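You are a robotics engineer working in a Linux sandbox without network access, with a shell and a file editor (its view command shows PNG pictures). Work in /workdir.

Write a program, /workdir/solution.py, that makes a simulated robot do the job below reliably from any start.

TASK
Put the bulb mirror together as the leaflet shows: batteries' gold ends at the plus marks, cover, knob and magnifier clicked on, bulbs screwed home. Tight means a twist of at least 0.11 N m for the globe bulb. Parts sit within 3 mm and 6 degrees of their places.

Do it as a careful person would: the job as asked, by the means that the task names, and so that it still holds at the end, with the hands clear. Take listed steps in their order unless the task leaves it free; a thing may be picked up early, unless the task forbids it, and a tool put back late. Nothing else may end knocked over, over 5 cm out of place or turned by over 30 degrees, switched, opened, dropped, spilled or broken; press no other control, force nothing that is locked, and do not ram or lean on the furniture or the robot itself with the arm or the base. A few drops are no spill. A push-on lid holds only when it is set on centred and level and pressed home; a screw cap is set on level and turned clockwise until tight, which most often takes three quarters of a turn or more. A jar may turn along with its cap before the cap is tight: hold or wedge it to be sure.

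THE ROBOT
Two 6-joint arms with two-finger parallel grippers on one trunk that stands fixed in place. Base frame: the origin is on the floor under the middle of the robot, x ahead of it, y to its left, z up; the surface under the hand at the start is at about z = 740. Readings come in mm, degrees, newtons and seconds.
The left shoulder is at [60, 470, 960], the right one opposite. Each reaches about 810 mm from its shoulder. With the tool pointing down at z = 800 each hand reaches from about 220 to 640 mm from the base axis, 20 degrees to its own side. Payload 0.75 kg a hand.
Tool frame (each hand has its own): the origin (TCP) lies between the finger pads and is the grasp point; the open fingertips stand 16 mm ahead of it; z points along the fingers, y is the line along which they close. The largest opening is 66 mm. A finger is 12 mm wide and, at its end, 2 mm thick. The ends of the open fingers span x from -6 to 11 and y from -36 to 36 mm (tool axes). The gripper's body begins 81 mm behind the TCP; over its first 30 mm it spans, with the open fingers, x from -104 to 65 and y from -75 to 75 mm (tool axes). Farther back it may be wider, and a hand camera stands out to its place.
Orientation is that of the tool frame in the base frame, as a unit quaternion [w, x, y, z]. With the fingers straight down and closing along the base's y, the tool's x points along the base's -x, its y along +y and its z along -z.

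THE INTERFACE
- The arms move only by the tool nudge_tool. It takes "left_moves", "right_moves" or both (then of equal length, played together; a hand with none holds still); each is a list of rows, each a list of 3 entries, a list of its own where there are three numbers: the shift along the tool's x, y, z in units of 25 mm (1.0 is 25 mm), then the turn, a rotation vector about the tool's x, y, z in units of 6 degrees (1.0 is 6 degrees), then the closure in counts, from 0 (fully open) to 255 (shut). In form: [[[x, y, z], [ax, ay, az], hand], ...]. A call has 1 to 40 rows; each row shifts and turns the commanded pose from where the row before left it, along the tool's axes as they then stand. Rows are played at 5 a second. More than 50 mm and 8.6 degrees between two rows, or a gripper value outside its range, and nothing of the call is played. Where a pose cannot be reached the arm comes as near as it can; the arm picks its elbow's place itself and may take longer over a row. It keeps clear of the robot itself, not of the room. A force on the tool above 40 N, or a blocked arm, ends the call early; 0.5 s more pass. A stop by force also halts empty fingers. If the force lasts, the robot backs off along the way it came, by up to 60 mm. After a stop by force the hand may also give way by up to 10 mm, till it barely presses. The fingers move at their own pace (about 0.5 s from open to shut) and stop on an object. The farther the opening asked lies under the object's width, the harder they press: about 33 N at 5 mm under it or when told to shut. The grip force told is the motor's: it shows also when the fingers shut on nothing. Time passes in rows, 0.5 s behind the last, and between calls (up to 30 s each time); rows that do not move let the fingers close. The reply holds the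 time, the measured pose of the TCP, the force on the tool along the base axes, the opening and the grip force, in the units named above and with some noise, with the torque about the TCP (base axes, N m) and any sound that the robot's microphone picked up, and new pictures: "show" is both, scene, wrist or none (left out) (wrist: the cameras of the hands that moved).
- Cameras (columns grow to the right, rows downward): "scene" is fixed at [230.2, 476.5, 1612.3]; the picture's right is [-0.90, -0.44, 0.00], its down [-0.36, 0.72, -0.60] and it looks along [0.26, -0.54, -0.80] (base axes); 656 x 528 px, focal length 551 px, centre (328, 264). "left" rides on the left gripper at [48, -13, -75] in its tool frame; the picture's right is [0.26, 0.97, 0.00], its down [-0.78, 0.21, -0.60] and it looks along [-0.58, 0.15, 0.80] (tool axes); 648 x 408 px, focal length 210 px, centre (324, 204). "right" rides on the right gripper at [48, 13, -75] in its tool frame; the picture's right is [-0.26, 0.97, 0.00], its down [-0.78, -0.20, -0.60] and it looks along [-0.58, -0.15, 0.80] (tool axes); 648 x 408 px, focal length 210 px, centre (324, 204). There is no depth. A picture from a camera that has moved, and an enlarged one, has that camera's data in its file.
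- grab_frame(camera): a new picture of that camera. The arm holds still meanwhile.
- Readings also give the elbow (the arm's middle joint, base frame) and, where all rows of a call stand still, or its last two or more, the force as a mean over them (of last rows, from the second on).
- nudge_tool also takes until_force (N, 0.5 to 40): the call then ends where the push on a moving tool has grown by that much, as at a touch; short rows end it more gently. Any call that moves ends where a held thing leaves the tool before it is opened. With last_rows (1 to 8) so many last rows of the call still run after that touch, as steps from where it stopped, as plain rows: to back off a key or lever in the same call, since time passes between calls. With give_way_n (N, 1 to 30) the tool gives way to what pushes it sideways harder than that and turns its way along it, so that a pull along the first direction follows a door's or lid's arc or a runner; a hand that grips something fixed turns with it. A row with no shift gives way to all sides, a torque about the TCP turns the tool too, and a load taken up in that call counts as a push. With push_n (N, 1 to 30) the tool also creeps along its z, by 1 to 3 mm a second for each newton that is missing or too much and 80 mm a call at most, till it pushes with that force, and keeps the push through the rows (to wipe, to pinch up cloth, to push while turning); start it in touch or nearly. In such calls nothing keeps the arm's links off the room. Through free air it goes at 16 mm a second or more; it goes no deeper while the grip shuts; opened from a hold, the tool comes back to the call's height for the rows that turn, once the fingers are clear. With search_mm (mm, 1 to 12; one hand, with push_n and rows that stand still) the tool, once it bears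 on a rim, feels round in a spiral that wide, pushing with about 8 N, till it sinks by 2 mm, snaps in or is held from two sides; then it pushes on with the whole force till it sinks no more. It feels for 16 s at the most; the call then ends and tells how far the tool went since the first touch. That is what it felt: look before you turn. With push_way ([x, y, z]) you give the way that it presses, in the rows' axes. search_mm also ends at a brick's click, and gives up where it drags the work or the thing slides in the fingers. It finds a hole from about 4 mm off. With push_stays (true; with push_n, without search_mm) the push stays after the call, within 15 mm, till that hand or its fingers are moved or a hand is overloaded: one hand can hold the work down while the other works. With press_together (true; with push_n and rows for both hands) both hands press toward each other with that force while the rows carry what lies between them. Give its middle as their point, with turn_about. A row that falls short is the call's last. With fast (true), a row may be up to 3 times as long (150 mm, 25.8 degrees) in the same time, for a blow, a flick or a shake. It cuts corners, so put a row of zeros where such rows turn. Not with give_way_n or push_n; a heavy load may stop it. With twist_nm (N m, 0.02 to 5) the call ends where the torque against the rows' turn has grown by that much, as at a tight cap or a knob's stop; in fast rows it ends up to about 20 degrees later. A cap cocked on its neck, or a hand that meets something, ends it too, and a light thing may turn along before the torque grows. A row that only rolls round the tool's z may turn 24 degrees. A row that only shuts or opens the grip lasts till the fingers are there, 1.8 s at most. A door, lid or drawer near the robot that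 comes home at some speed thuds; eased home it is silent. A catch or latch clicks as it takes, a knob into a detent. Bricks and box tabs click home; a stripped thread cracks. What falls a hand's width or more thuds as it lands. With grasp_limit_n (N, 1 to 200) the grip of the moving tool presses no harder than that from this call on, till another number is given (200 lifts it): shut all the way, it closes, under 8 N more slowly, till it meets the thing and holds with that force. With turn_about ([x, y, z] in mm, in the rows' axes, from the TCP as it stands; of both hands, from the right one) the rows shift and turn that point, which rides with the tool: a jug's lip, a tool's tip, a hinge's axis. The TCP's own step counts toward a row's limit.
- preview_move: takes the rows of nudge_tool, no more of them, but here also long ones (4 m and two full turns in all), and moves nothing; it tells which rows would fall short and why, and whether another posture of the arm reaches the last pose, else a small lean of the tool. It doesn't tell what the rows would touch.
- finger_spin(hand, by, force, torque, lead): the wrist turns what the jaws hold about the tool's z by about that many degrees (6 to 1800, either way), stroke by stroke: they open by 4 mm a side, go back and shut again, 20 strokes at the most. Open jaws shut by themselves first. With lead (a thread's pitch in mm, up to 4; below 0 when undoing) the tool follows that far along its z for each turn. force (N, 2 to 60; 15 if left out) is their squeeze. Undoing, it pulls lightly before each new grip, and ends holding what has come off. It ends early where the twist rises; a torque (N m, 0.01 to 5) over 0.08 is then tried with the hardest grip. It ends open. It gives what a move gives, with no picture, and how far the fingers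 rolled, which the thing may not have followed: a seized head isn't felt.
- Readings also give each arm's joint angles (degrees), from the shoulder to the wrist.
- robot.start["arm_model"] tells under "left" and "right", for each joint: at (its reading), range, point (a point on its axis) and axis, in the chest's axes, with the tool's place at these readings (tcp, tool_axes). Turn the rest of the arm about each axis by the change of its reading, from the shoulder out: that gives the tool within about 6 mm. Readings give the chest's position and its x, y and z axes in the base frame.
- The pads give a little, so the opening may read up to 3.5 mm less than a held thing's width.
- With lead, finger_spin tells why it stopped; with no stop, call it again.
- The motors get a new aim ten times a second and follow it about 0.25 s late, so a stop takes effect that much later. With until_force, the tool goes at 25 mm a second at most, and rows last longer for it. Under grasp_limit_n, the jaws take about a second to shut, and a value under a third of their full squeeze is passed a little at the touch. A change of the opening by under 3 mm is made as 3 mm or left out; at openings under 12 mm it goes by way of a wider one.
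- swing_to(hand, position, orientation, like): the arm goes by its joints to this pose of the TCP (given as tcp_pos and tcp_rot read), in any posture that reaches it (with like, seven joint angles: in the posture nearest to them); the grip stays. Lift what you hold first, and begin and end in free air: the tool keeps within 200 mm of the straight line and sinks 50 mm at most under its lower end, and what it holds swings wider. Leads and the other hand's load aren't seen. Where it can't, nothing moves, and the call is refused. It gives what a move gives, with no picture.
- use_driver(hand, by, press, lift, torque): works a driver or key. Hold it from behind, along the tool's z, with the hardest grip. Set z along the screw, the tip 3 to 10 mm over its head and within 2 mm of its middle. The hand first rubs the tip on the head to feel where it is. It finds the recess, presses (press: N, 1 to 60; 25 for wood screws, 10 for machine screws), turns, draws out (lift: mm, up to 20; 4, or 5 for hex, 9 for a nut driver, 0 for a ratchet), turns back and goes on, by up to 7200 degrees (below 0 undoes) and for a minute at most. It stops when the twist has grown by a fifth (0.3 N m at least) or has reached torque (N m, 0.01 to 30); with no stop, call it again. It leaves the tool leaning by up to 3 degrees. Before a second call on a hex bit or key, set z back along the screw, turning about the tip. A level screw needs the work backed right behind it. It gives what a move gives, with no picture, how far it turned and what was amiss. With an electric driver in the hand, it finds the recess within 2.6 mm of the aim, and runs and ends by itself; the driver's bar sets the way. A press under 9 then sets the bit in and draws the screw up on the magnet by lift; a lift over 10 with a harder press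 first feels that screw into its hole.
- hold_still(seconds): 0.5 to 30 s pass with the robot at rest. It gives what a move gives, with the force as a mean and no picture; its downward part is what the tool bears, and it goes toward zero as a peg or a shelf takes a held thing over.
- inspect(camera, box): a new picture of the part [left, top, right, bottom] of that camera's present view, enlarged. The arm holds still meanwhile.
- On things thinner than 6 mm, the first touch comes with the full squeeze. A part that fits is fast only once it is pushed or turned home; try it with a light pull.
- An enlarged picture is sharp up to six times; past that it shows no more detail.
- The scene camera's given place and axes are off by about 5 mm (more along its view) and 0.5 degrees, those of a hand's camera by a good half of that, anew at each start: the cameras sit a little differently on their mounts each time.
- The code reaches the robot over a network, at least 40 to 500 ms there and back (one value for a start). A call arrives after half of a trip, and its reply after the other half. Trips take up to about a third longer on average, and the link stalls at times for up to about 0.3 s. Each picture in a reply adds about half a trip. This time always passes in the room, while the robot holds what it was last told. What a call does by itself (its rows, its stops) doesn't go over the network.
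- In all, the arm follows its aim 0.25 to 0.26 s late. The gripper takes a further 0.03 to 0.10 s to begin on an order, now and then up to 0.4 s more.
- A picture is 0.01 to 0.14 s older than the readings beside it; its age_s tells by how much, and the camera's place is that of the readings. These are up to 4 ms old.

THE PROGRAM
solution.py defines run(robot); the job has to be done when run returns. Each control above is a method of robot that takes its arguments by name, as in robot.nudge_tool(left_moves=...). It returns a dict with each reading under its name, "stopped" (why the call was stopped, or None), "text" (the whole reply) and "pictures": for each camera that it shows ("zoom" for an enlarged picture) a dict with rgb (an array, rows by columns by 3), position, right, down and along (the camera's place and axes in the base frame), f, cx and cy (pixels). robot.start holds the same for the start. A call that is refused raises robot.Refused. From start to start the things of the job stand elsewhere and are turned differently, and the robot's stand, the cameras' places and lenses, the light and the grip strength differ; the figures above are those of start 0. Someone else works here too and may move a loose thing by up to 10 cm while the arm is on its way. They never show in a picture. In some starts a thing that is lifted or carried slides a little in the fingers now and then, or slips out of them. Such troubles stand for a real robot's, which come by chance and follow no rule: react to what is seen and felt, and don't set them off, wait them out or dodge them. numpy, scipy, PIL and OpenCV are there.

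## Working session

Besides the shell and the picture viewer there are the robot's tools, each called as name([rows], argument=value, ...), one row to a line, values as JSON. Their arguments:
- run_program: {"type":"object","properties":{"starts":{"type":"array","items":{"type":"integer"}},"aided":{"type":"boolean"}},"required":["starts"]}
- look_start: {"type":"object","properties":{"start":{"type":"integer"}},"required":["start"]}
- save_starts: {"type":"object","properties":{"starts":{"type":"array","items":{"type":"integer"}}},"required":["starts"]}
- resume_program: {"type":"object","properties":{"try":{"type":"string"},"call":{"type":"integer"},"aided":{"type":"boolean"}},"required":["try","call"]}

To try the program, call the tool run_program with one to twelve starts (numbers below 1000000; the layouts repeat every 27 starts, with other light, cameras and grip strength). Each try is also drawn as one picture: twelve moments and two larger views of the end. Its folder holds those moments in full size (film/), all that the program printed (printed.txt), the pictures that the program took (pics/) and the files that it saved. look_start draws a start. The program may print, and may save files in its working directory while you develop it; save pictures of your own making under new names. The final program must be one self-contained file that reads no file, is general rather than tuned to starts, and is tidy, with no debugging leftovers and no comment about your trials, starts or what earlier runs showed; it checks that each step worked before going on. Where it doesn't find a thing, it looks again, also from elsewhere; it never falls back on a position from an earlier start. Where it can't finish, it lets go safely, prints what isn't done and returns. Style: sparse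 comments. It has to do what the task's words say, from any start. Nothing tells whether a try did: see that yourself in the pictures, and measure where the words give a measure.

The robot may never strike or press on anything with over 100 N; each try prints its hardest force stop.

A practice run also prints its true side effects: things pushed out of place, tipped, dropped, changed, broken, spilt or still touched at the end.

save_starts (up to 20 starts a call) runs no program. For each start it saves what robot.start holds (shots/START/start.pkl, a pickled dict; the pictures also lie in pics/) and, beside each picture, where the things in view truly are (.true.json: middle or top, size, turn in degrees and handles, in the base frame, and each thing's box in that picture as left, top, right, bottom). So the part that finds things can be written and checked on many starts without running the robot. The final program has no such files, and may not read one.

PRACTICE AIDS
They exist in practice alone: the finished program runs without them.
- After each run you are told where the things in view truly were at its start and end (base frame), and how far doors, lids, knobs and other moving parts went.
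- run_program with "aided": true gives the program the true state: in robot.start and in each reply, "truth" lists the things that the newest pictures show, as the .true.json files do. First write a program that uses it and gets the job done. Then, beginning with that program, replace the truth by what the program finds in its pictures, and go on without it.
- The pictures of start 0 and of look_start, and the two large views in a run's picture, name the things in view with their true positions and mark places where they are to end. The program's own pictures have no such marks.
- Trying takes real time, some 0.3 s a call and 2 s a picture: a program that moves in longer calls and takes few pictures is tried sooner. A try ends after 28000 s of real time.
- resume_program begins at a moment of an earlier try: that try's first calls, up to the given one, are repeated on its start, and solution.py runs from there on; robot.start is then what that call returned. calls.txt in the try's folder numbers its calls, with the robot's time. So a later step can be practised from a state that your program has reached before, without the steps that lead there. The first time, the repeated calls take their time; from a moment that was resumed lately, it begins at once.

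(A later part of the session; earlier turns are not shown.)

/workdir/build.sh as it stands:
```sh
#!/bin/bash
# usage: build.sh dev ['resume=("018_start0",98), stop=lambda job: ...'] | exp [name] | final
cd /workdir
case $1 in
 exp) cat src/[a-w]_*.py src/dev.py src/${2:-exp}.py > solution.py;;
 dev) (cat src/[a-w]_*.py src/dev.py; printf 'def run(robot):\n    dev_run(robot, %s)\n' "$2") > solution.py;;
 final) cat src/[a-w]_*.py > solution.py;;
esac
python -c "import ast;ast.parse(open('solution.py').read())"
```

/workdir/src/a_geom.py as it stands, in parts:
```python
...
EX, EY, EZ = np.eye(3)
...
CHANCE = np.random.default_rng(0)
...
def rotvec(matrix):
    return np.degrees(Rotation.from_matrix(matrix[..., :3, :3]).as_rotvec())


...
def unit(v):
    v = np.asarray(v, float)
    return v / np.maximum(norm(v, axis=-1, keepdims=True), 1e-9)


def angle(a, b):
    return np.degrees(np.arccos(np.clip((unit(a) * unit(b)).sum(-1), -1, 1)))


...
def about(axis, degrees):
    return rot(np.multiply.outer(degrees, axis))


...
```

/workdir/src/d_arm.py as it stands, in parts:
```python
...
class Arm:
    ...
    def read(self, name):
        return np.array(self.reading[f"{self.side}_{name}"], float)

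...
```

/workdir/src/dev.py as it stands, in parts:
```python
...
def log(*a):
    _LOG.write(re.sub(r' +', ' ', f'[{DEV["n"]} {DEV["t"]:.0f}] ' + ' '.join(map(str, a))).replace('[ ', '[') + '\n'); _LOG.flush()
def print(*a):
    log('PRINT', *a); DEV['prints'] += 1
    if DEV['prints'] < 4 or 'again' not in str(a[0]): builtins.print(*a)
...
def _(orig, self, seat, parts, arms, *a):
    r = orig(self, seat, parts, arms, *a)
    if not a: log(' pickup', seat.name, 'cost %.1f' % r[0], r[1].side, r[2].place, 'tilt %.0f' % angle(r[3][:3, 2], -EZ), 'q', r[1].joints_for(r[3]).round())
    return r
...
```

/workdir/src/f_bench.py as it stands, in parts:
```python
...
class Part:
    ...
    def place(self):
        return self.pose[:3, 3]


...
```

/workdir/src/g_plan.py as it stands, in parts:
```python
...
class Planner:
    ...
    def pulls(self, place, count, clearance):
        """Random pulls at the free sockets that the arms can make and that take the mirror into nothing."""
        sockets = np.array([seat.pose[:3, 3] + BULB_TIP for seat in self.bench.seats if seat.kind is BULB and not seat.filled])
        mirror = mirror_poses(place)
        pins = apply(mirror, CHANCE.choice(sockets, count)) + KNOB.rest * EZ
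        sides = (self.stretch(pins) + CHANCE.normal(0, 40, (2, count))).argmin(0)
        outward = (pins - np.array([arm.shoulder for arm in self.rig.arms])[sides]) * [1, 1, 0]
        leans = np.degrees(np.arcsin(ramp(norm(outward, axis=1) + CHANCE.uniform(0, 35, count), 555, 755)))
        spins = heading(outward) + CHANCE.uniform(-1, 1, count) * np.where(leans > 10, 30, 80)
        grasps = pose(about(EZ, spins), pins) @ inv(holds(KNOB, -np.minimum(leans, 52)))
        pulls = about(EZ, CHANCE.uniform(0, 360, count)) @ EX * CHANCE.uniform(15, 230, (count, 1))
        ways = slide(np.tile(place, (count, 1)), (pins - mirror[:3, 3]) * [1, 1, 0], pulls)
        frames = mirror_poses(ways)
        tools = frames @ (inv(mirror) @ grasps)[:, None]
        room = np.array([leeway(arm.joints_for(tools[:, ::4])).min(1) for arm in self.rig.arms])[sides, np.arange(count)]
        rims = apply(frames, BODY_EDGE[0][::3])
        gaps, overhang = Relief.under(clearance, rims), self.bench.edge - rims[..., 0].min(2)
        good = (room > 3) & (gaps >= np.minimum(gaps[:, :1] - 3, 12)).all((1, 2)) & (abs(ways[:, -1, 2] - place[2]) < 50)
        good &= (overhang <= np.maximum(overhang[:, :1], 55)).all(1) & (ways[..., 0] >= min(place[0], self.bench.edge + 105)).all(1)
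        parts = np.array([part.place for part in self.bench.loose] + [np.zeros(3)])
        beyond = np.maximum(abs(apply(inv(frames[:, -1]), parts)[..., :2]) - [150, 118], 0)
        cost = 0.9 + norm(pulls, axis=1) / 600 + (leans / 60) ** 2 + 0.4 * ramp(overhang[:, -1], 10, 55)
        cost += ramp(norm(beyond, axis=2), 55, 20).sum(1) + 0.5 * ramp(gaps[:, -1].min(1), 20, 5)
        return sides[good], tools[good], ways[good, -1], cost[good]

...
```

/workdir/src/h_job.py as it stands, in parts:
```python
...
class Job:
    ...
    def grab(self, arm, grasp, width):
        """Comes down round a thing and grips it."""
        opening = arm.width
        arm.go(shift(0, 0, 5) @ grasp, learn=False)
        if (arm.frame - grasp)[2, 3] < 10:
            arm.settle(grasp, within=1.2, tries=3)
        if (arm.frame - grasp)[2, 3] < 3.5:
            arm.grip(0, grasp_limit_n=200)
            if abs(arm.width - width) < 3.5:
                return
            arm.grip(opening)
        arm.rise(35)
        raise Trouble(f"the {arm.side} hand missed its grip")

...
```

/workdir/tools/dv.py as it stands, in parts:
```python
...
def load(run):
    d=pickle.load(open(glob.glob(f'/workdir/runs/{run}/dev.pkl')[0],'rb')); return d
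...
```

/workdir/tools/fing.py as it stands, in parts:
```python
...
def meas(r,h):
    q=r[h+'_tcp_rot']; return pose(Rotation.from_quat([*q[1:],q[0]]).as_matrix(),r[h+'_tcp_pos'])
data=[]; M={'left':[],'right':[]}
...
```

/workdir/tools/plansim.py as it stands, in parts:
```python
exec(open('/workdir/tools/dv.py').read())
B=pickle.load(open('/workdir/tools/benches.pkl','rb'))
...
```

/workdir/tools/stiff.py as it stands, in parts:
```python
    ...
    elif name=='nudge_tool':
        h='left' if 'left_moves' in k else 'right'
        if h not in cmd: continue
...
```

```bash
cd /workdir; cat src/c_models.py src/c_parts.py
```

```text
# ---------------------------------------------------------------- shapes

BRIGHTER, DARKER, BLUER = (0.3, 0.35, 0.35), (-0.4, -0.3, -0.3), (-0.3, 0.3, 1.0)


def circle(radius, z=0.0, count=48):
    a = np.linspace(0, 2 * math.pi, count, endpoint=False)
    return np.column_stack([radius * np.cos(a), radius * np.sin(a), np.full(count, z)])


def lathe(*rings):
    return np.vstack([circle(radius, z) for radius, z in rings])


def box(x, y, z):
    return np.array([(a, b, c) for a in x for b in y for c in z], float)


def rounded(x0, x1, y0, y1, radius, z=0.0, spacing=4.0):
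    """Points and outward normals round a rectangle with round corners."""
    corners = [(x1 - radius, y1 - radius), (x0 + radius, y1 - radius),
               (x0 + radius, y0 + radius), (x1 - radius, y0 + radius)]
    points, normals = [], []
    for k, corner in enumerate(corners):
        a, b = np.array([*corner, z]), np.array([*corners[(k + 1) % 4], z])
        for normal in about(EZ, 90 * k + np.arange(0, 91, 22.5)) @ EX:
            points.append(a + radius * normal)
            normals.append(normal)
        for u in np.linspace(0, 1, int(norm(b - a) / spacing) + 2)[1:-1]:
            points.append(a + (b - a) * u + radius * normal)
            normals.append(normal)
    return np.array(points), np.array(normals)


def flat_edge(frame, points, normals, style):
    return apply(frame, points), np.cross(EZ, normals) @ frame[:3, :3].T, style


# The fingers, in the tool's frame, for the +y finger with y counted from its tip.
FINGER_EDGES = [((15.2, 17.4, -19.1), (8.3, 3.5, 14.2), 24), ((5.4, 0.05, 16.7), (0.5, 0.05, 16.7), 5),
                ((-2.9, 0.3, 13.6), (-23.2, 5.8, -44.0), 34)]
FINGER_PIECES = [np.array([(7.9, 0, 16.7), (7.9, 2.8, 16.7), (-2, 0, 16.7), (-2, 2.8, 16.7),
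                           (18, 4, -30), (17.5, 22, -30), (-18, 4.5, -30), (-18, 22, -30)]),
                 np.array([(17, 4, -28), (17, 36, -26), (-18, 4.5, -30), (-18, 36, -26),
                           (24, 8, -50), (23, 50, -42), (27, 8, -80), (27, 75, -80), (-36, 7, -80), (-36, 75, -80)])]


def fingers(width):
    return [(piece + [0, width / 2, 0]) * [1, side, 1] for piece in FINGER_PIECES for side in (1, -1)]


def skin(corners, counts):
    """A grid of points over the faces of a body with these eight corners."""
    shares = box(*[np.linspace(0, 1, count) for count in counts])
    shares = shares[((shares == 0) | (shares == 1)).any(1)]
    weights = np.stack([1 - shares, shares], -1).swapaxes(0, 1)
    return np.einsum("na,nb,nc,abcx->nx", *weights, np.reshape(corners, (2, 2, 2, 3)))


FINGER_SKIN = np.vstack([skin(FINGER_PIECES[0], (11, 3, 2)), skin(box((-22, 22), (4, 42), (-80, -29)), (4, 4, 3))])
BODY_SKIN = np.vstack([skin(box((-32, 32), (-76, 76), (-115, -75)), (4, 10, 2)), skin(box((-110, -35), (-31, 31), (-145, -86)), (6, 4, 2)),
                       skin(box((35, 70), (-32, 32), (-110, -62)), (3, 5, 3)), skin(box((-42, 42), (-42, 42), (-240, -130)), (3, 3, 4))])


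def hand_skin(opening):
    finger = FINGER_SKIN + [0, opening / 2, 0]
    return np.vstack([finger, finger * [1, -1, 1], BODY_SKIN])


def finger_edges(width):
    points, ways = [], []
    for side in (1, -1):
        for a, b, count in FINGER_EDGES:
            points.append((np.linspace(a, b, count) + [0, width / 2, 0]) * [1, side, 1])
            ways.append(np.tile(unit(np.subtract(b, a)) * [side, 1, side], (count, 1)))
    return np.vstack(points), np.vstack(ways)


# The mirror, in its own frame: the origin is the middle of its top face.
MIRROR_TOP = TABLE + 26
SOCKET_TOP = 17.6
LEFT_SOCKETS = [np.array([-118.0, y, 0]) for y in (90, 25, -40)]
RIGHT_SOCKETS = [np.array([118.0, y, 0]) for y in (90, 25, -40)]
SOCKETS = LEFT_SOCKETS + RIGHT_SOCKETS
BAYS = [np.array([x, -92.0, 0]) for x in (-1.5, -58.5)]
KNOB_PEG, MAGNIFIER_PEG = np.array([85.0, -92, 0]), np.array([44.0, -16, 0])
MIRROR_PIECES = [box((-150, 150), (-118, 118), (-26, 0)), box((-90, 30), (-103, -81), (0, 3)),
                 *[socket + lathe((12.5, 0), (12.5, SOCKET_TOP)) for socket in SOCKETS],
                 *[peg + lathe((3, 0), (3, 8)) for peg in (KNOB_PEG, MAGNIFIER_PEG)],
                 *[bay + box((x - 1, x + 1), (-8, 8), (0, 14.6)) for bay in BAYS for x in (-27, 27)],
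                 *[bay + box((x - 2, x + 2), (-10, 10), (0, 11)) for bay in BAYS for x in (-18.5, 18.5)]]
BODY_EDGE = rounded(-150, 150, -118, 118, 12.3, spacing=6)
FRAME_EDGE = rounded(-86, 86, -59, 109, 6.2)
GLASS_EDGE = rounded(-83, 83, -56, 106, 3.2, 0.2, spacing=6)
HOLDER_EDGE = rounded(-90, 30, -103, -81, 2, spacing=5)


def mirror_edges(view, frame):
    eye = apply(inv(frame), view.eye)
    yield flat_edge(frame, *FRAME_EDGE, (None, "white", BLUER))

    points, normals = GLASS_EDGE
    wide = norm(view.project(apply(frame, points + 3 * normals)) - view.project(apply(frame, points)), axis=1) > 4
    yield flat_edge(frame, points[wide], normals[wide], (None, "copper", (1, 0, -1)))

    points, normals = BODY_EDGE
    outward = ((eye - points) * normals).sum(1)
    points = points - 1.6 * np.where((outward < -eye[2])[:, None], normals, EZ)
    yield flat_edge(frame, points[outward < 0], normals[outward < 0], ("white", None, DARKER))
    open_side = outward > 0.35 * eye[2]
    yield flat_edge(frame, points[open_side] - 24.4 * EZ, normals[open_side], ("grey", "other", (-1.5, 1, 0.3)))

    points, normals = HOLDER_EDGE
    far = ((eye - points) * normals).sum(1) < 0
    plain = ~far | ((abs(normals[:, 1]) > 0.99) & (abs(abs(points[:, 0] + 30) - 28.5) < 8))
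    yield flat_edge(frame, (points + 3 * np.outer(far, EZ))[plain], normals[plain], ("dark", "white", BRIGHTER))

    rim = circle(1, 0, 20)
    for socket in SOCKETS:
        if view.f * 25 / norm(eye - socket) > 18:
            yield flat_edge(frame, socket + 12.3 * rim + SOCKET_TOP * EZ, rim, (None, "white", BRIGHTER))


def mirror_probes(view):
    white = view.layer("white")
    copper = cv2.dilate(view.layer("copper"), np.ones((3, 3)))
    face = np.vstack([rounded(-143, 143, -113, 113.5, 10, spacing=14)[0], rounded(-95, 95, -68, 113.5, 6, spacing=14)[0]])
    return [(face, white, 1.0), (rounded(-162, 162, -130, 130, 20, -8, 14)[0], 1 - white, 0.7),
            (rounded(-76, 76, -49, 99, 3, spacing=16)[0], 1 - white, 0.4),
            (rounded(-84.5, 84.5, -57.5, 107.5, 5, spacing=10)[0], copper, 0.5),
            (rounded(-84, 24, -97, -87, 2, 5, spacing=12)[0], 1 - white, 0.3)]


# ---------------------------------------------------------------- the parts

class Kind:
    """A sort of part. Its origin is the point that the pads take, and its z is up once it is fitted.

    pieces: convex bodies with their colours; inside, around: marks for finding it on the table;
    rest: the origin's height over the surface; depth: where along the tool's z the pads take it.
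    """

    def __init__(self, name, count, pieces, inside, around, rest, width, depth, turns=(0,), face=None):
        self.name, self.count, self.pieces, self.inside, self.around = name, count, pieces, inside, around
        self.rest, self.width, self.turns, self.face = rest, width, turns, face
        self.contact = np.array([2.6, 0, depth])
        self.hull = np.vstack([points for points, _ in pieces])
        self.size = norm(self.hull[:, :2], axis=1).max()

    def outlines(self, view, frame):
        nearer = []
        placed = [(apply(frame, points), colour) for points, colour in self.pieces]
        for points, colour in sorted(placed, key=lambda piece: norm(piece[0].mean(0) - view.eye)):
            rim, ways = outline(view, points, max(2, 1.2 * view.scale(points[0])))
            shown = [all(cv2.pointPolygonTest(hull, tuple(pixel), True) < -1 for hull in nearer) for pixel in view.project(rim)]
            nearer.append(cv2.convexHull(view.project(points).astype("f4")))
            if any(shown):
                yield rim[shown], ways[shown], (colour, "other", None)

    def edges(self, view, frame):
        if self.face is None:
            yield from self.outlines(view, frame)
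            return
        yield flat_edge(frame, self.face, unit(self.face * [1, 1, 0]), (None, None, None))
        face = cv2.convexHull(view.project(apply(frame, self.face)).astype("f4"))
        for rim, ways, style in self.outlines(view, frame):
            apart = [cv2.pointPolygonTest(face, tuple(pixel), True) < -3.5 for pixel in view.project(rim)]
            yield rim[apart], ways[apart], style

    def probes(self, view, frame):
        """Marks just inside and outside the part's outline, as it shows at this pose."""
        probes = []
        for rim, ways, (colour, _, _) in self.outlines(view, frame):
            for offsets, layer in (((-1.5, -4), view.layer(colour)), ((1.5, 4), 1 - view.layer(colour))):
                marks = np.vstack([beside(view, rim[::3], ways[::3], mm) for mm in offsets])
                probes.append((apply(inv(frame), marks), layer, len(marks) / 100))
        return probes

    def seek(self, view, guess, slack):
        return search(view, self.probes(view, guess), guess, slack, count=280, rounds=5)

    def fit(self, views, guess, slack, start=None):
        scale = views[-1].scale(guess[:3, 3])
        return Fit(views, self.edges, guess, slack, [int(np.clip(round(mm * scale), 2, 12)) for mm in (2.4, 1.4, 0.9)], start)


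def ball(radius, lowest):
    heights = np.linspace(lowest, radius, 900)
    a = np.arange(900) * math.pi * (3 - 5 ** 0.5)
    ring = np.sqrt(radius ** 2 - heights ** 2)
    return np.vstack([np.column_stack([ring * np.cos(a), ring * np.sin(a), heights]), circle(ring[0], lowest)])


ALONG_X = about(EY, 90).T
GLOBE, BULB_TIP = 19.0, np.array([0, 0, -42.0])
BATTERY = Kind("battery", 2, [(lathe((7, -25), (7, 8)) @ ALONG_X, "navy"), (lathe((7, 8), (7, 23.7)) @ ALONG_X, "gold")],
               [(box((-19, -13, -7, 0), (-2, 2), (0,)), "navy"), (box((13, 16, 19), (-2, 2), (0,)), "gold")],
               rounded(-34, 34, -16, 16, 6, spacing=8)[0], rest=7, width=12.8, depth=12, turns=range(0, 360, 15))
COVER = Kind("cover", 1, [(np.vstack([rounded(-63, 63, -14.5, 14.5, 4, z, 200)[0] for z in (-14, 7.5)]), "salmon")],
             [(rounded(-56, 56, -8, 8, 2, spacing=10)[0], "salmon")],
             rounded(-78, 78, -30, 30, 8, spacing=12)[0], rest=14, width=28.1, depth=9, turns=range(0, 180, 10))
KNOB = Kind("knob", 1, [(lathe((13.6, -10), (14, 4.5), (12.5, 6)), "amber")], [(lathe((4, 0), (9, 0)), "amber")],
            circle(24), rest=10, width=27, depth=11, face=circle(12.7, 6))
MAGNIFIER = Kind("magnifier", 1, [(lathe((27.5, -4), (28, 5), (27, 6)), "steel")], [(lathe((10, 0), (19, 0), (24, 0)), "steel")],
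                 circle(39), rest=14, width=54.5, depth=10, face=circle(26, 6, 72))
BULB = Kind("bulb", 6, [(ball(GLOBE + 0.05, -14.3), "cream"), (lathe((12.4, -14.3), (8.3, -23.5)), "thing"),
                        (lathe((6.7, -23.5), (6.7, -37), (5.6, -40), (3, -42)), "steel")],
            [(lathe((7, 0), (14, 0)), "cream")], circle(33), rest=GLOBE, width=34.5, depth=9)
BARE_GLOBE = Kind("globe", 0, [(ball(GLOBE + 0.05, -GLOBE), "cream")], BULB.inside, BULB.around, GLOBE, 0, 0)
KINDS = (BATTERY, COVER, KNOB, MAGNIFIER, BULB)
LYING, RING_HEIGHT = 73.0, 42.0


def stem_score(view, frames):
    """How well a bulb's neck and cap, at each of these poses, cover what sticks out from its globe."""
    stem = 2 * view.layer("thing") - 1
    globe = apply(frames[0], 1.08 * BARE_GLOBE.hull)
    cv2.fillConvexPoly(stem, cv2.convexHull(view.project(globe).round().astype("i4")), 0)
    inside = np.vstack([circle(r, z, 6) for r, z in ((6, -21), (4, -27), (4, -32), (3, -38))])
    beside = np.vstack([circle(r, z, 8) for r, z in ((13, -29), (12, -37), (3, -48))])
    cover, spill = (view.read(stem * view.free, view.project(apply(frames, points))).mean(1) for points in (inside, beside))
    return cover - 0.6 * spill


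def bulb_guess(view, guess, floor):
    """Fits the globe, then tries the bulb standing in a ring and lying every way."""
    slack = (0.01, 0.01, 0.01, 9, 9, 13)
    guess = pose(place=view.on_plane(view.project(guess[:3, 3]), floor + GLOBE + 9))
    globe = BARE_GLOBE.fit([view], guess, slack, BARE_GLOBE.seek(view, guess, slack))
    centre, doubt = globe.pose[:3, 3], globe.doubt()[2] + 2 + 2 / view.scale(guess[:3, 3]) ** 2
    turns = np.array([about(EZ, yaw) @ about(EY, lean) for yaw in range(0, 360, 6) for lean in (LYING, 88)])
    choices = []
    for height, leans in ((floor + GLOBE, turns), (floor + RING_HEIGHT, np.eye(3)[None])):
        frames = pose(leans, view.on_plane(view.project(centre), height))
        score = stem_score(view, frames) - 0.08 * (angle(leans[:, 2], EZ) > 80) - 0.12 * ((centre[2] - height) / doubt) ** 2
        choices.append((score.max(), frames[score.argmax()]))
    return max(choices, key=lambda choice: choice[0])[1]


def rest_slack(kind, frame):
    """How far a part that lies on a known surface may be off a guess."""
    if kind is BULB:
        return (2, 2, 0.01, 4, 4, 2) if frame[2, 2] > 0.9 else (8, 6, 0.01, 2, 4, 4)
    return 0.3, 0.3, 8 if len(kind.turns) > 1 else 0.01, 6, 6, 1.2


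def spot(view, kinds, floor_under, background):
    """The loose parts in a view, as (kind, pose, score). Those found are left hidden in it."""
    found = []
    for _ in range(2):
        choices, before = [], len(found)
        for kind in kinds:
            marks = [(points, view.layer(colour), 1 / len(kind.inside)) for points, colour in kind.inside]
            marks.append((kind.around, background, 0.8))
            for guess, _ in sweep(view, marks, TABLE + 3 + kind.rest, kind.turns)[:kind.count + 2]:
                place = guess[:3, 3]
                if norm(place - view.eye) > 2.4 * view.f or angle(view.eye - place, EZ) > 58 or agreement(view, marks, guess) < 0.58:
                    continue
                floor = floor_under(place)
                if kind is BULB:
                    guess = start = bulb_guess(view, guess, floor)
                else:
                    guess = pose(guess[:3, :3], view.on_plane(view.project(place), floor + kind.rest))
                    start = kind.seek(view, guess, rest_slack(kind, guess))
                fit = kind.fit([view], guess, rest_slack(kind, guess), start)
                choices.append((kind, fit, (BARE_GLOBE if kind is BULB else kind).probes(view, fit.pose)))
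        while choices:
            scores = [0.75 * agreement(view, probes, fit.pose) + 0.25 * fit.share for _, fit, probes in choices]
            kind, fit, _ = choices.pop(np.argmax(scores))
            if max(scores) > 0.55:
                found.append((kind, fit.pose, max(scores)))
                hide_part(view, kind, fit.pose)
        kinds = [BULB] if any(kind is BULB for kind, _, _ in found[before:]) else []
    return found


def hide_part(view, kind, frame, margin=2):
    for points, _ in kind.pieces:
        view.hide(apply(frame, points), margin)
```

```bash
cd /workdir; grep -E "PULL|PRINT|FETCH|INSERT|LAY|text" runs/019_start8/log.txt | cut -c1-200 | head -60; grep " mirror " runs/019_start8/log.txt | cut -c1-200 | tail -22; ls runs/019_start8 | grep -v ck_
```

```text
[34 126] PULL_MIRROR right [424.8 -156.5 12.4]
[41 142] text: nudge_tool stopped in row 7 (right hand): the held thing left the tool
[46 148] PULL_MIRROR right [414.7 -151.2 10.1]
[53 162] text: nudge_tool stopped in row 12 (right hand): the held thing left the tool
[58 168] PULL_MIRROR right [404.1 -163.2 4.4]
[69 187] FETCH battery 1
[82 213] INSERT left battery 1
[82 213] LAY_DOWN left 
[86 222] FETCH battery 1
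[99 243] INSERT right battery 1
[110 256] text: nudge_tool heard: snap
[115 262] FETCH battery 2
[128 288] INSERT left battery 2
[128 288] LAY_DOWN left 
[132 300] FETCH battery 2
[143 320] INSERT right battery 2
[162 342] text: nudge_tool heard: snap
[166 346] FETCH cover
[178 364] INSERT right cover
[199 390] text: nudge_tool heard: snap
[203 395] FETCH knob
[215 408] INSERT right knob
[233 432] text: nudge_tool heard: snap
[237 437] FETCH magnifier
[248 451] INSERT right magnifier
[265 473] text: nudge_tool heard: snap
[269 477] FETCH left bulb 1
[280 497] INSERT left left bulb 1
[317 575] text: nudge_tool stopped in row 14 (right hand): the torque grew by the amount asked
[323 583] text: nudge_tool stopped in row 5 (right hand): the torque grew by the amount asked
[20 73] mirror r share 0.82 hits 318 innov [0. 0. 0.1 -0.2 -0. 0.3] M [524.9 -129.1 -5.3] true [524.0, -127.0, -5.0]
[21 77] mirror r share 0.83 hits 283 innov [0. -0. 0. 0.4 -0.2 0. ] M [525. -129.1 -5.2] true [524.0, -127.0, -5.0]
[36 134] mirror r share 0.92 hits 289 innov [-0.1 -0.1 0.1 0.8 -0.7 -0.2] M [525.6 -129.4 -5.2] true [524.0, -127.0, -5.0]
[46 148] mirror r share 0.93 hits 279 innov [-0.1 -0. -5.8 37.3 4.6 -0.3] M [513.7 -134.4 -3.3] true [515.0, -131.0, -3.0]
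[48 153] mirror r share 0.84 hits 284 innov [0. -0.1 -0. -0.2 0.4 0.3] M [513.2 -134.2 -3.3] true [515.0, -131.0, -3.0]
[58 168] mirror r share 0.84 hits 278 innov [-0.1 0. -1.6 5.5 16.9 0. ] M [458.8 -138.6 3.6] true [461.0, -135.0, 4.0]
[60 172] mirror r share 0.88 hits 276 innov [-0.1 0.1 0. 0.1 -0.2 0.3] M [458.9 -138.7 3.7] true [461.0, -135.0, 4.0]
[69 187] mirror r share 0.85 hits 269 innov [-0.2 -0.3 -0.5 2.8 7.7 -1.1] M [403.7 -159.4 3.8] true [406.0, -156.0, 4.0]
[100 247] mirror r share 0.88 hits 126 innov [-0. -0.3 0.1 0.8 0.1 -0.5] M [404.5 -159. 3.8] true [406.0, -156.0, 4.0]
[114 262] mirror r share 0.87 hits 172 innov [0. -0.3 0. -0. -0.3 -0.3] M [404.6 -159.1 3.8] true [406.0, -156.0, 4.0]
[144 323] mirror r share 0.94 hits 193 innov [-0. -0.3 0. -0.1 -0.2 -0.2] M [404.2 -159.2 3.8] true [406.0, -156.0, 4.0]
[165 346] mirror r share 0.92 hits 244 innov [-0. -0.3 0. 0.3 -0.3 -0. ] M [404.1 -159.3 3.8] true [406.0, -156.0, 4.0]
[179 369] mirror r share 0.92 hits 153 innov [0.1 -0.4 -0. -0.1 -0.4 -1. ] M [403.3 -159.8 3.8] true [406.0, -156.0, 4.0]
[202 395] mirror r share 0.91 hits 244 innov [0.1 -0.3 0. 0.5 -0. -0.6] M [403. -159.9 3.9] true [406.0, -155.0, 4.0]
[216 413] mirror r share 0.91 hits 81 innov [0. -0.2 0. 1.3 0.6 -0.2] M [403.9 -159.5 3.9] true [406.0, -155.0, 4.0]
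[236 437] mirror r share 0.86 hits 140 innov [0. -0.1 -0.1 0.1 0.1 0. ] M [403.8 -159.5 3.9] true [406.0, -155.0, 4.0]
[249 455] mirror r share 0.83 hits 156 innov [-0. -0.2 0. 0.2 -0.1 -0.5] M [404. -159.5 4. ] true [406.0, -155.0, 4.0]
[268 477] mirror r share 0.88 hits 215 innov [0.1 -0.2 -0.1 0.1 -0.1 -0.3] M [403.8 -159.7 3.9] true [406.0, -155.0, 4.0]
[281 501] mirror l share 0.71 hits 121 innov [-0.3 -0.2 -0.5 -1.1 1.1 -0.3] M [403.8 -159.7 3.9] true [406.0, -155.0, 4.0]
[281 501] mirror l share 0.72 hits 123 innov [-0.3 -0.1 -0.5 -1.2 1.1 -0.2] M [402.1 -158.5 3.3] true [406.0, -155.0, 4.0]
[295 526] mirror r share 0.79 hits 135 innov [-0.1 -0.3 0.5 1.8 -2.1 -0.2] M [403.9 -160.2 3.9] true [406.0, -155.0, 4.0]
[328 589] mirror r share 0.89 hits 204 innov [0. -0.3 -0.3 -0.7 0.3 -0.9] M [403.2 -160.1 3.5] true [406.0, -155.0, 4.0]
calls.txt
dev.pkl
film
film.png
log.txt
pics
printed.txt
solution.py
start.pkl
```

```bash
cd /workdir; ls runs/019_start8/film; sed -n 1,3p runs/019_start8/calls.txt | cut -c1-300; grep -E "^\[(3[4-9]|4[0-9]|5[0-9]|6[0-9]) " runs/019_start8/log.txt | cut -c1-200
```

```text
00_0s.png
01_19s.png
02_51s.png
03_90s.png
04_118s.png
05_142s.png
06_182s.png
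07_233s.png
08_295s.png
09_389s.png
10_483s.png
11_589s.png
1 1.5 s nudge_tool
2 2.4 s swing_to
3 6.3 s nudge_tool
[34 126] loose ba(490,351) kn(445,-364) bu(562,279) bu(555,87) ma(355,-441) ba(420,284) bu(584,-396) co(354,136) bu(514,194) bu(481,-476) bu(606,-317)
[34 126] PULL_MIRROR right [424.8 -156.5 12.4]
[36 134] mirror r share 0.92 hits 289 innov [-0.1 -0.1 0.1 0.8 -0.7 -0.2] M [525.6 -129.4 -5.2] true [524.0, -127.0, -5.0]
[39 138] settle x1 z 787.0 elbow 118 tilt 0 off [0.6 0.1 0.9] F [2.1 2.1 1.4] w 44.0
[41 142] text: nudge_tool stopped in row 7 (right hand): the held thing left the tool
[46 148] mirror r share 0.93 hits 279 innov [-0.1 -0. -5.8 37.3 4.6 -0.3] M [513.7 -134.4 -3.3] true [515.0, -131.0, -3.0]
[46 148] PULL_MIRROR right [414.7 -151.2 10.1]
[48 153] mirror r share 0.84 hits 284 innov [0. -0.1 -0. -0.2 0.4 0.3] M [513.2 -134.2 -3.3] true [515.0, -131.0, -3.0]
[51 157] settle x1 z 787.0 elbow 114 tilt 0 off [0.7 0.1 0.3] F [-3.3 -4. 1.2] w 44.0
[53 162] text: nudge_tool stopped in row 12 (right hand): the held thing left the tool
[58 168] mirror r share 0.84 hits 278 innov [-0.1 0. -1.6 5.5 16.9 0. ] M [458.8 -138.6 3.6] true [461.0, -135.0, 4.0]
[58 168] PULL_MIRROR right [404.1 -163.2 4.4]
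[60 172] mirror r share 0.88 hits 276 innov [-0.1 0.1 0. 0.1 -0.2 0.3] M [458.9 -138.7 3.7] true [461.0, -135.0, 4.0]
[64 178] settle x2 z 787.0 elbow 85 tilt 0 off [0.2 0.5 0.3] F [-2.4 -1.9 1. ] w 43.5
[69 187] mirror r share 0.85 hits 269 innov [-0.2 -0.3 -0.5 2.8 7.7 -1.1] M [403.7 -159.4 3.8] true [406.0, -156.0, 4.0]
[69 187] FETCH battery 1
[69 187] pickup battery 1 cost 2.3 left [489.7 351.4 746.8] tilt 5 q [-18. 50. 97. 7. 50. 73.]
```

View /workdir/runs/019_start8/film.png

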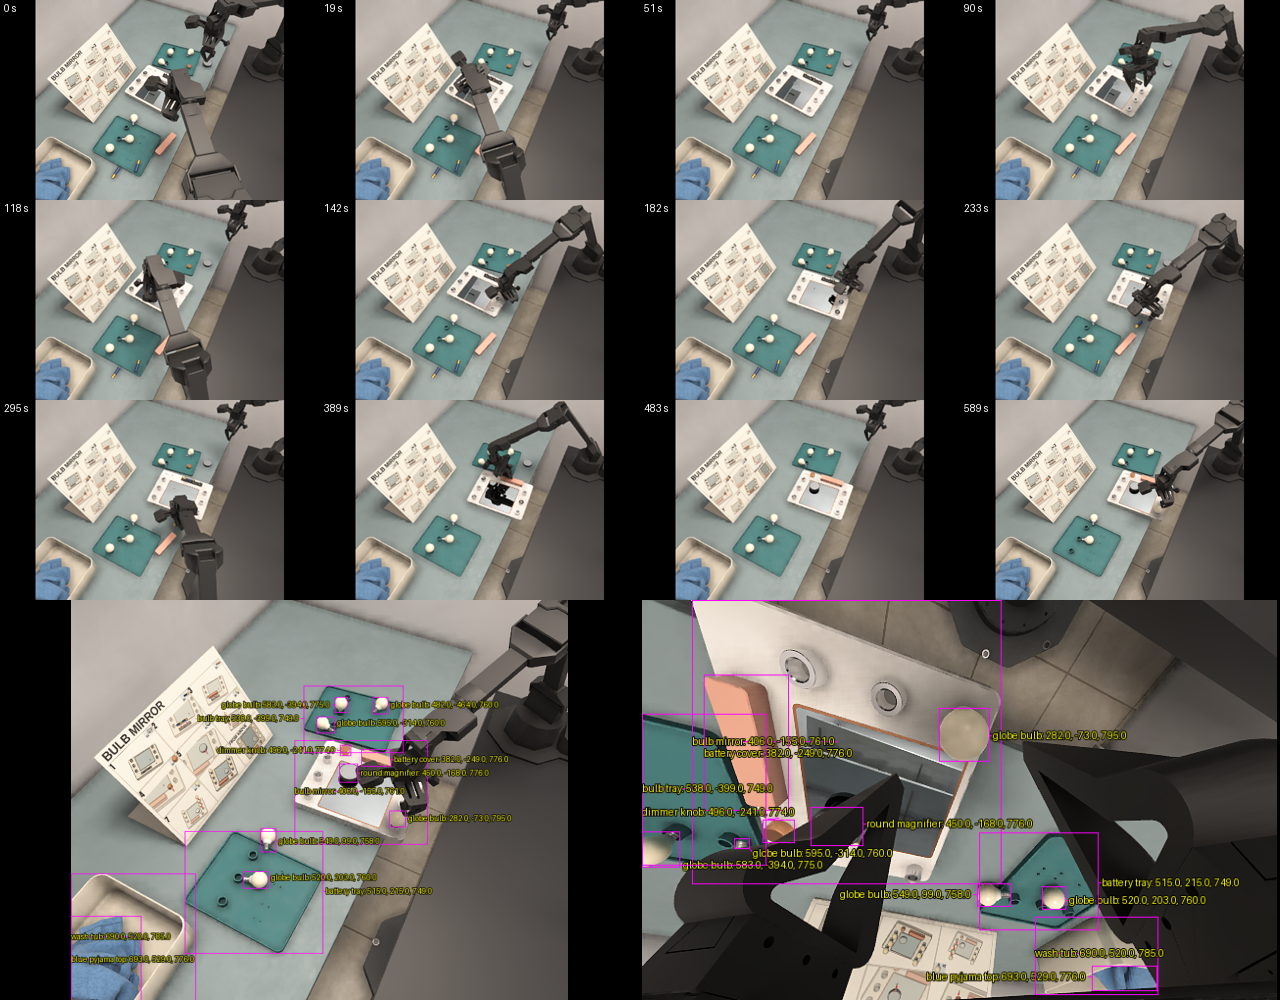

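```bash
cd /workdir; cat tools/dv.py | head -60; for s in 0 7; do grep -E "PULL|PRINT|left the tool|LAY" runs/019_start$s/log.txt | cut -c1-160; done
cat > /tmp/p.py <<'E'
exec(open('/workdir/tools/dv.py').read())
import pickle,glob,re
for s in (0,7,8):
    d=pickle.load(open(f'/workdir/runs/019_start{s}/dev.pkl','rb'))
    L=open(f'/workdir/runs/019_start{s}/log.txt').read().split('\n')
    ns=[int(l[1:].split()[0]) for l in L if 'PULL_MIRROR' in l]
    for n in ns:
        rec=[r for r in d['rec'] if n<r[0]<n+13]
        for i,r in enumerate(rec):
            if r[1]=='nudge_tool' and 'grasp_limit_n' in r[2]:
                side='left' if 'left_moves' in r[2] else 'right'
                a,b=r[3],rec[i+1][3]
                w,*xyz=a[side+'_tcp_rot']; R=Rotation.from_quat([*xyz,w]).as_matrix()
                dp=np.subtract(b[side+'_tcp_pos'],a[side+'_tcp_pos'])
                w,*xyz=b[side+'_tcp_rot']; R2=Rotation.from_quat([*xyz,w]).as_matrix()
                print(s,n,'move in tool',(R.T@dp).round(),'turn',rotvec(R.T@R2).round(),'tilt %.0f'%angle(R[:,2],-EZ),'w',a[side+'_width'],b[side+'_width'],'g',a[side+'_finger_force'],'F',(R.T@b[side+'_wrist_force']).round(),b['stopped'],'t %.1f'%(b['time_s']-a['time_s']))
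                break
E
python /tmp/p.py
```

```text
import pickle,glob,sys,time
for f in sorted(glob.glob('/workdir/src/[a-w]_*.py')): exec(compile(open(f).read(),f,'exec'))
np.set_printoptions(precision=2,suppress=True,linewidth=200)
def load(run):
    d=pickle.load(open(glob.glob(f'/workdir/runs/{run}/dev.pkl')[0],'rb')); return d
def mk(e):
    v=View(dict(rgb=cv2.imdecode(e['rgb'],1),f=e['f'],cx=e['centre'][0]+.5,cy=e['centre'][1]+.5),e['frame'],e['balance'])
    v.free=(cv2.imdecode(e['free'],0)/255).astype('f4'); v.tool=e['tool']; v.e=e; return v
def canvas(v,scale=1,dim=True):
    im=v.raw.copy()
    if dim: im[v.free==0]=im[v.free==0]//2+np.array([0,0,50],'u1')
    return cv2.resize(im,None,fx=scale,fy=scale,interpolation=cv2.INTER_CUBIC)
def dots(im,v,P,col=(255,0,255),scale=1,r=12):
    for u,s in zip(v.project(P),v.sees(P)):
        if s: cv2.circle(im,tuple((((u+.5)*scale-.5)*16).astype(int)),r,col,-1,16,4)
def draw(im,v,model,T,col=(255,0,255),scale=1):
    for P,W,st in model(v,T):
        if len(P): dots(im,v,P,col,scale)
    return im
def crop(im,v,p,mm,size=260,scale=1):
    u=(v.project(np.array(p,float))+.5)*scale; r=mm*v.f/max(v.depth(np.array(p,float)),20)*scale; k=size/(2*r)
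    return cv2.warpAffine(im,np.array([[k,0,size/2-k*u[0]],[0,k,size/2-k*u[1]]]),(size,size),flags=cv2.INTER_CUBIC)
def label(im,t):
    im=np.ascontiguousarray(im); cv2.putText(im,str(t),(3,12),0,.42,(0,0,0),3); cv2.putText(im,str(t),(3,12),0,.42,(255,255,0),1); return im
def sheet(ims,cols,out='/tmp/a.png',scale=1):
    h=max(i.shape[0] for i in ims); w=max(i.shape[1] for i in ims); M=np.zeros((h*((len(ims)+cols-1)//cols),w*cols,3),'u1')
    for k,i in enumerate(ims): M[k//cols*h:k//cols*h+i.shape[0],k%cols*w:k%cols*w+i.shape[1]]=i
    if scale!=1: M=cv2.resize(M,None,fx=scale,fy=scale,interpolation=cv2.INTER_AREA)
    cv2.imwrite(out,M[...,::-1])
STARTS16=(1,2,3,4,7,8,11,13,16,19,22,25)
def true_pose(t):
    c=np.array(t['centre'],float); n=t['name']
    if n=='battery': return 'battery',flat(*c,t['yaw'])
    if n=='battery cover': return 'cover',flat(*c,t['yaw'])@shift(0,0,3)
    if n=='dimmer knob': return 'knob',flat(*c,0)@shift(0,0,2)
    if n=='round magnifier': return 'magnifier',flat(*c,0)@shift(0,0,4)
    return None,None
NAME={'battery':BATTERY,'battery cover':COVER,'dimmer knob':KNOB,'round magnifier':MAGNIFIER,'globe bulb':BULB}
def centre_of(kind,T): return apply(T,{BULB:(0,0,-11.5),COVER:(0,0,-3),KNOB:(0,0,-2),MAGNIFIER:(0,0,-4)}.get(kind,(0,0,0)))
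class FakeR:
    class Refused(Exception): pass
    def __init__(s,k): s.start=pickle.load(open(f'/workdir/shots/{k%27}/start.pkl','rb'))
def relief_pic(b,scale=1):
    r=b.relief(); im=cv2.applyColorMap((255*np.clip((r.close-735)/200,0,1)**.5).astype('u1'),cv2.COLORMAP_TURBO)[...,::-1].copy()
    im[int((b.edge-200)/2.5)]=255
    return np.ascontiguousarray(im[::-1,::-1])
[34 142] PULL_MIRROR right [451.9 -122.5 -113.9]
[44 168] PULL_MIRROR right [408.3 -93.7 -97. ]
[87 250] PRINT the battery has been moved; trying again
[221 454] PULL_MIRROR right [402.5 -167.2 -86.4]
[228 470] text: nudge_tool stopped in row 11 (right hand): the held thing left the tool
[34 132] PULL_MIRROR right [419.6 -78.4 -144.5]
[42 148] text: nudge_tool stopped in row 8 (right hand): the held thing left the tool
[47 154] PULL_MIRROR left [436.1 -58.4 -91.6]
[55 174] text: nudge_tool stopped in row 10 (left hand): the held thing left the tool
[60 180] PULL_MIRROR left [428.1 -46.4 -91.7]
[67 194] text: nudge_tool stopped in row 16 (left hand): the held thing left the tool
[211 402] PULL_MIRROR left [406.4 -63.2 -85.3]
0 34 move in tool [-11. 126.   9.] turn [-0.  1. 25.] tilt 3 w 24.4 23.8 g 32.9 F [-4. -9.  2.] None t 4.1
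0 44 move in tool [17. 62. -1.] turn [ -4.   1. -14.] tilt 18 w 24.1 23.8 g 33.1 F [-3. -9.  0.] None t 4.0
0 221 move in tool [ 65. -16.  -4.] turn [ 0. -0. -8.] tilt 3 w 24.9 0.0 g 33.4 F [-0. -0. -1.] stopped in row 11 (right hand): the held thing left the tool; the commanded pose is now the measured one t 3.5
7 34 move in tool [64. 62.  0.] turn [ 0.  0. 15.] tilt 1 w 24.7 0.0 g 26.1 F [ 3. -1.  0.] stopped in row 8 (right hand): the held thing left the tool; the commanded pose is now the measured one t 2.7
7 47 move in tool [ 43. -81. -16.] turn [ -8.   1. -15.] tilt 28 w 24.7 0.0 g 26.5 F [ 1. -1. -1.] stopped in row 10 (left hand): the held thing left the tool; the commanded pose is now the measured one t 3.1
7 60 move in tool [ 62. -72. -18.] turn [ -6.   1. -16.] tilt 21 w 24.3 0.0 g 27.3 F [ 0.  1. -1.] stopped in row 16 (left hand): the held thing left the tool; the commanded pose is now the measured one t 4.4
7 211 move in tool [-14. -60.   7.] turn [ -0.   1. -12.] tilt 1 w 23.9 23.9 g 27.1 F [-1. 10.  7.] None t 3.9
8 34 move in tool [55. 11.  7.] turn [-0.  2. -7.] tilt 2 w 24.8 0.0 g 33.1 F [-2.  1.  0.] stopped in row 7 (right hand): the held thing left the tool; the commanded pose is now the measured one t 2.4
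8 46 move in tool [63. 52.  2.] turn [-0.  2. -9.] tilt 2 w 24.0 0.0 g 32.6 F [11. 10. -5.] stopped in row 12 (right hand): the held thing left the tool; the commanded pose is now the measured one t 3.1
8 58 move in tool [45. 45.  4.] turn [ 0.  1. -1.] tilt 2 w 23.8 23.8 g 32.7 F [-8. -7.  0.] None t 3.8
```

```bash
cd /workdir; df -h . | tail -1; du -sh runs/019_start0; python - <<'E'
import re
p='src/g_plan.py'; s=open(p).read()
s=s.replace("""        pulls = about(EZ, CHANCE.uniform(0, 360, count)) @ EX * CHANCE.uniform(15, 230, (count, 1))
""","""        pulls = about(EZ, spins + CHANCE.uniform(-22, 22, count)) @ EY * CHANCE.uniform(-230, 230, (count, 1))
""")
s=s.replace("""        good = (room > 3) & (gaps >= np.minimum(gaps[:, :1] - 3, 12)).all((1, 2)) & (abs(ways[:, -1, 2] - place[2]) < 50)
        good &= (overhang <= np.maximum(overhang[:, :1], 55)).all(1) & (ways[..., 0] >= min(place[0], self.bench.edge + 105)).all(1)
""","""        good = (room > 3) & (gaps >= np.minimum(gaps[:, :1] - 3, 12)).all((1, 2))
        good &= abs((unit(pulls) * tools[:, -1, :3, 1]).sum(1)) > 0.92  # a socket slips out of a sideways pull
        good &= (overhang <= np.maximum(overhang[:, :1], 45)).all(1) & (ways[..., 0] >= min(place[0], self.bench.edge + 105)).all(1)
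""")
open(p,'w').write(s)
E
cat tools/plansim.py; time python tools/plansim.py 7 8 2>&1 | cut -c1-170 | grep -i -E "start|pull"
```

```text
/dev/vda        252G  2.6G   79G   4% /
75M	runs/019_start0
exec(open('/workdir/tools/dv.py').read())
B=pickle.load(open('/workdir/tools/benches.pkl','rb'))
KN={k.name:k for k in KINDS}
def bench_of(k):
    e=B[k]; rig=Rig(FakeR(k)); rig.state[:]=e['state']; b=Bench(rig)
    b.loose=[Part(KN[n],T,bl) for n,T,bl in e['loose']]; b.trays=e['trays']; b.edge=e['edge']; b.strange=e['strange']; return b
def tilt(T): return angle(T[:3,2],-EZ)
if __name__=='__main__':
  for k in map(int,sys.argv[1:]):
    b=bench_of(k); rig=b.rig; P=Planner(b); t0=time.time(); out=[f'start {k} edge {b.edge:.0f} M {rig.state[42:].round()}']
    try:
      for step in b.steps:
        for _ in range(4):
            c=P.pull_into_reach(step)
            if not c: break
            rig.state[42:]=c[2]; out.append(f'PULL {c[0].side[0]} t{tilt(c[1][0]):.0f} -> {c[2].round()} d={P.discomfort(c[2][None],step)[0]:.1f}')
        for seat in sorted(step,key=lambda s:-P.stretch(P.entry(s)[:3,3]).min()):
            for _ in range(4):
                parts=[p for p in b.loose if p.kind is seat.kind]
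                tot,arm,part,G=P.pickup(seat,parts,rig.arms)
                if tot>11:
                    c=P.pull_aside(step,seat,parts,tot)
                    if c: rig.state[42:]=c[2]; out.append(f'ASIDE {tot:.0f} {c[0].side[0]} -> {c[2].round()}'); continue
                if tot>=HOPELESS: raise Trouble(f'no way {seat.name} {[p.place.round() for p in parts]}')
                cp=effort(arm,G[None],b.relief(but=part),gape(part.kind))[0]
                b.loose.remove(part); arm.load=Part(part.kind,inv(G)@part.pose)
                c,F=P.fitting(arm,seat,arm.load.pose[None],b.relief())
                if c[0]>5:
                    c2,F2=P.laying(arm,seat)
                    if c2<c[0]:
                        b.loose.append(Part(part.kind,F2@arm.load.pose)); arm.load=None; out.append(f'[relay {part.kind.name} {arm.side[0]} {cp:.1f}/{c2:.1f} {part.place[:2].round()}->{F2[:2,3].round()}]'); continue
                s=f'{seat.kind.name[:2]}{arm.side[0].upper()} {cp:.0f}/{c[0]:.0f} t{tilt(F[0]):.0f}'
                arm.load=None; seat.filled=True
                if seat.kind is BULB:
                    a,w=P.screwing(seat); s+=f' s{a.side[0]}{angle(w,-EZ):.0f}'
                seat.done=True; out.append(s); break
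            else: raise Trouble('loop')
    except Trouble as e: out.append('TROUBLE '+str(e))
    print(' | '.join(out),f'{time.time()-t0:.0f}s',flush=True)
start 7 edge 290 M [ 525. -100. -112.] | PULL r t51 -> [447. -79. -79.] d=5.4 | PULL r t0 -> [402. -61. -96.] d=0.8 | baL 0/1 t0 | baL 0/1 t10 | coL 0/1 t4 | knR 0/0 t8 |
start 8 edge 290 M [ 524. -127.   -5.] | PULL r t0 -> [ 416. -152.   12.] d=9.6 | [relay battery l 0.1/2.2 [488. 353.]->[334.   7.]] | baR 0/1 t5 | [relay battery l 0.0/2
real	0m29.811s
user	0m29.348s
sys	0m0.655s
```

```bash
cd /workdir; ./build.sh dev ''
```

```text
(no output)
```

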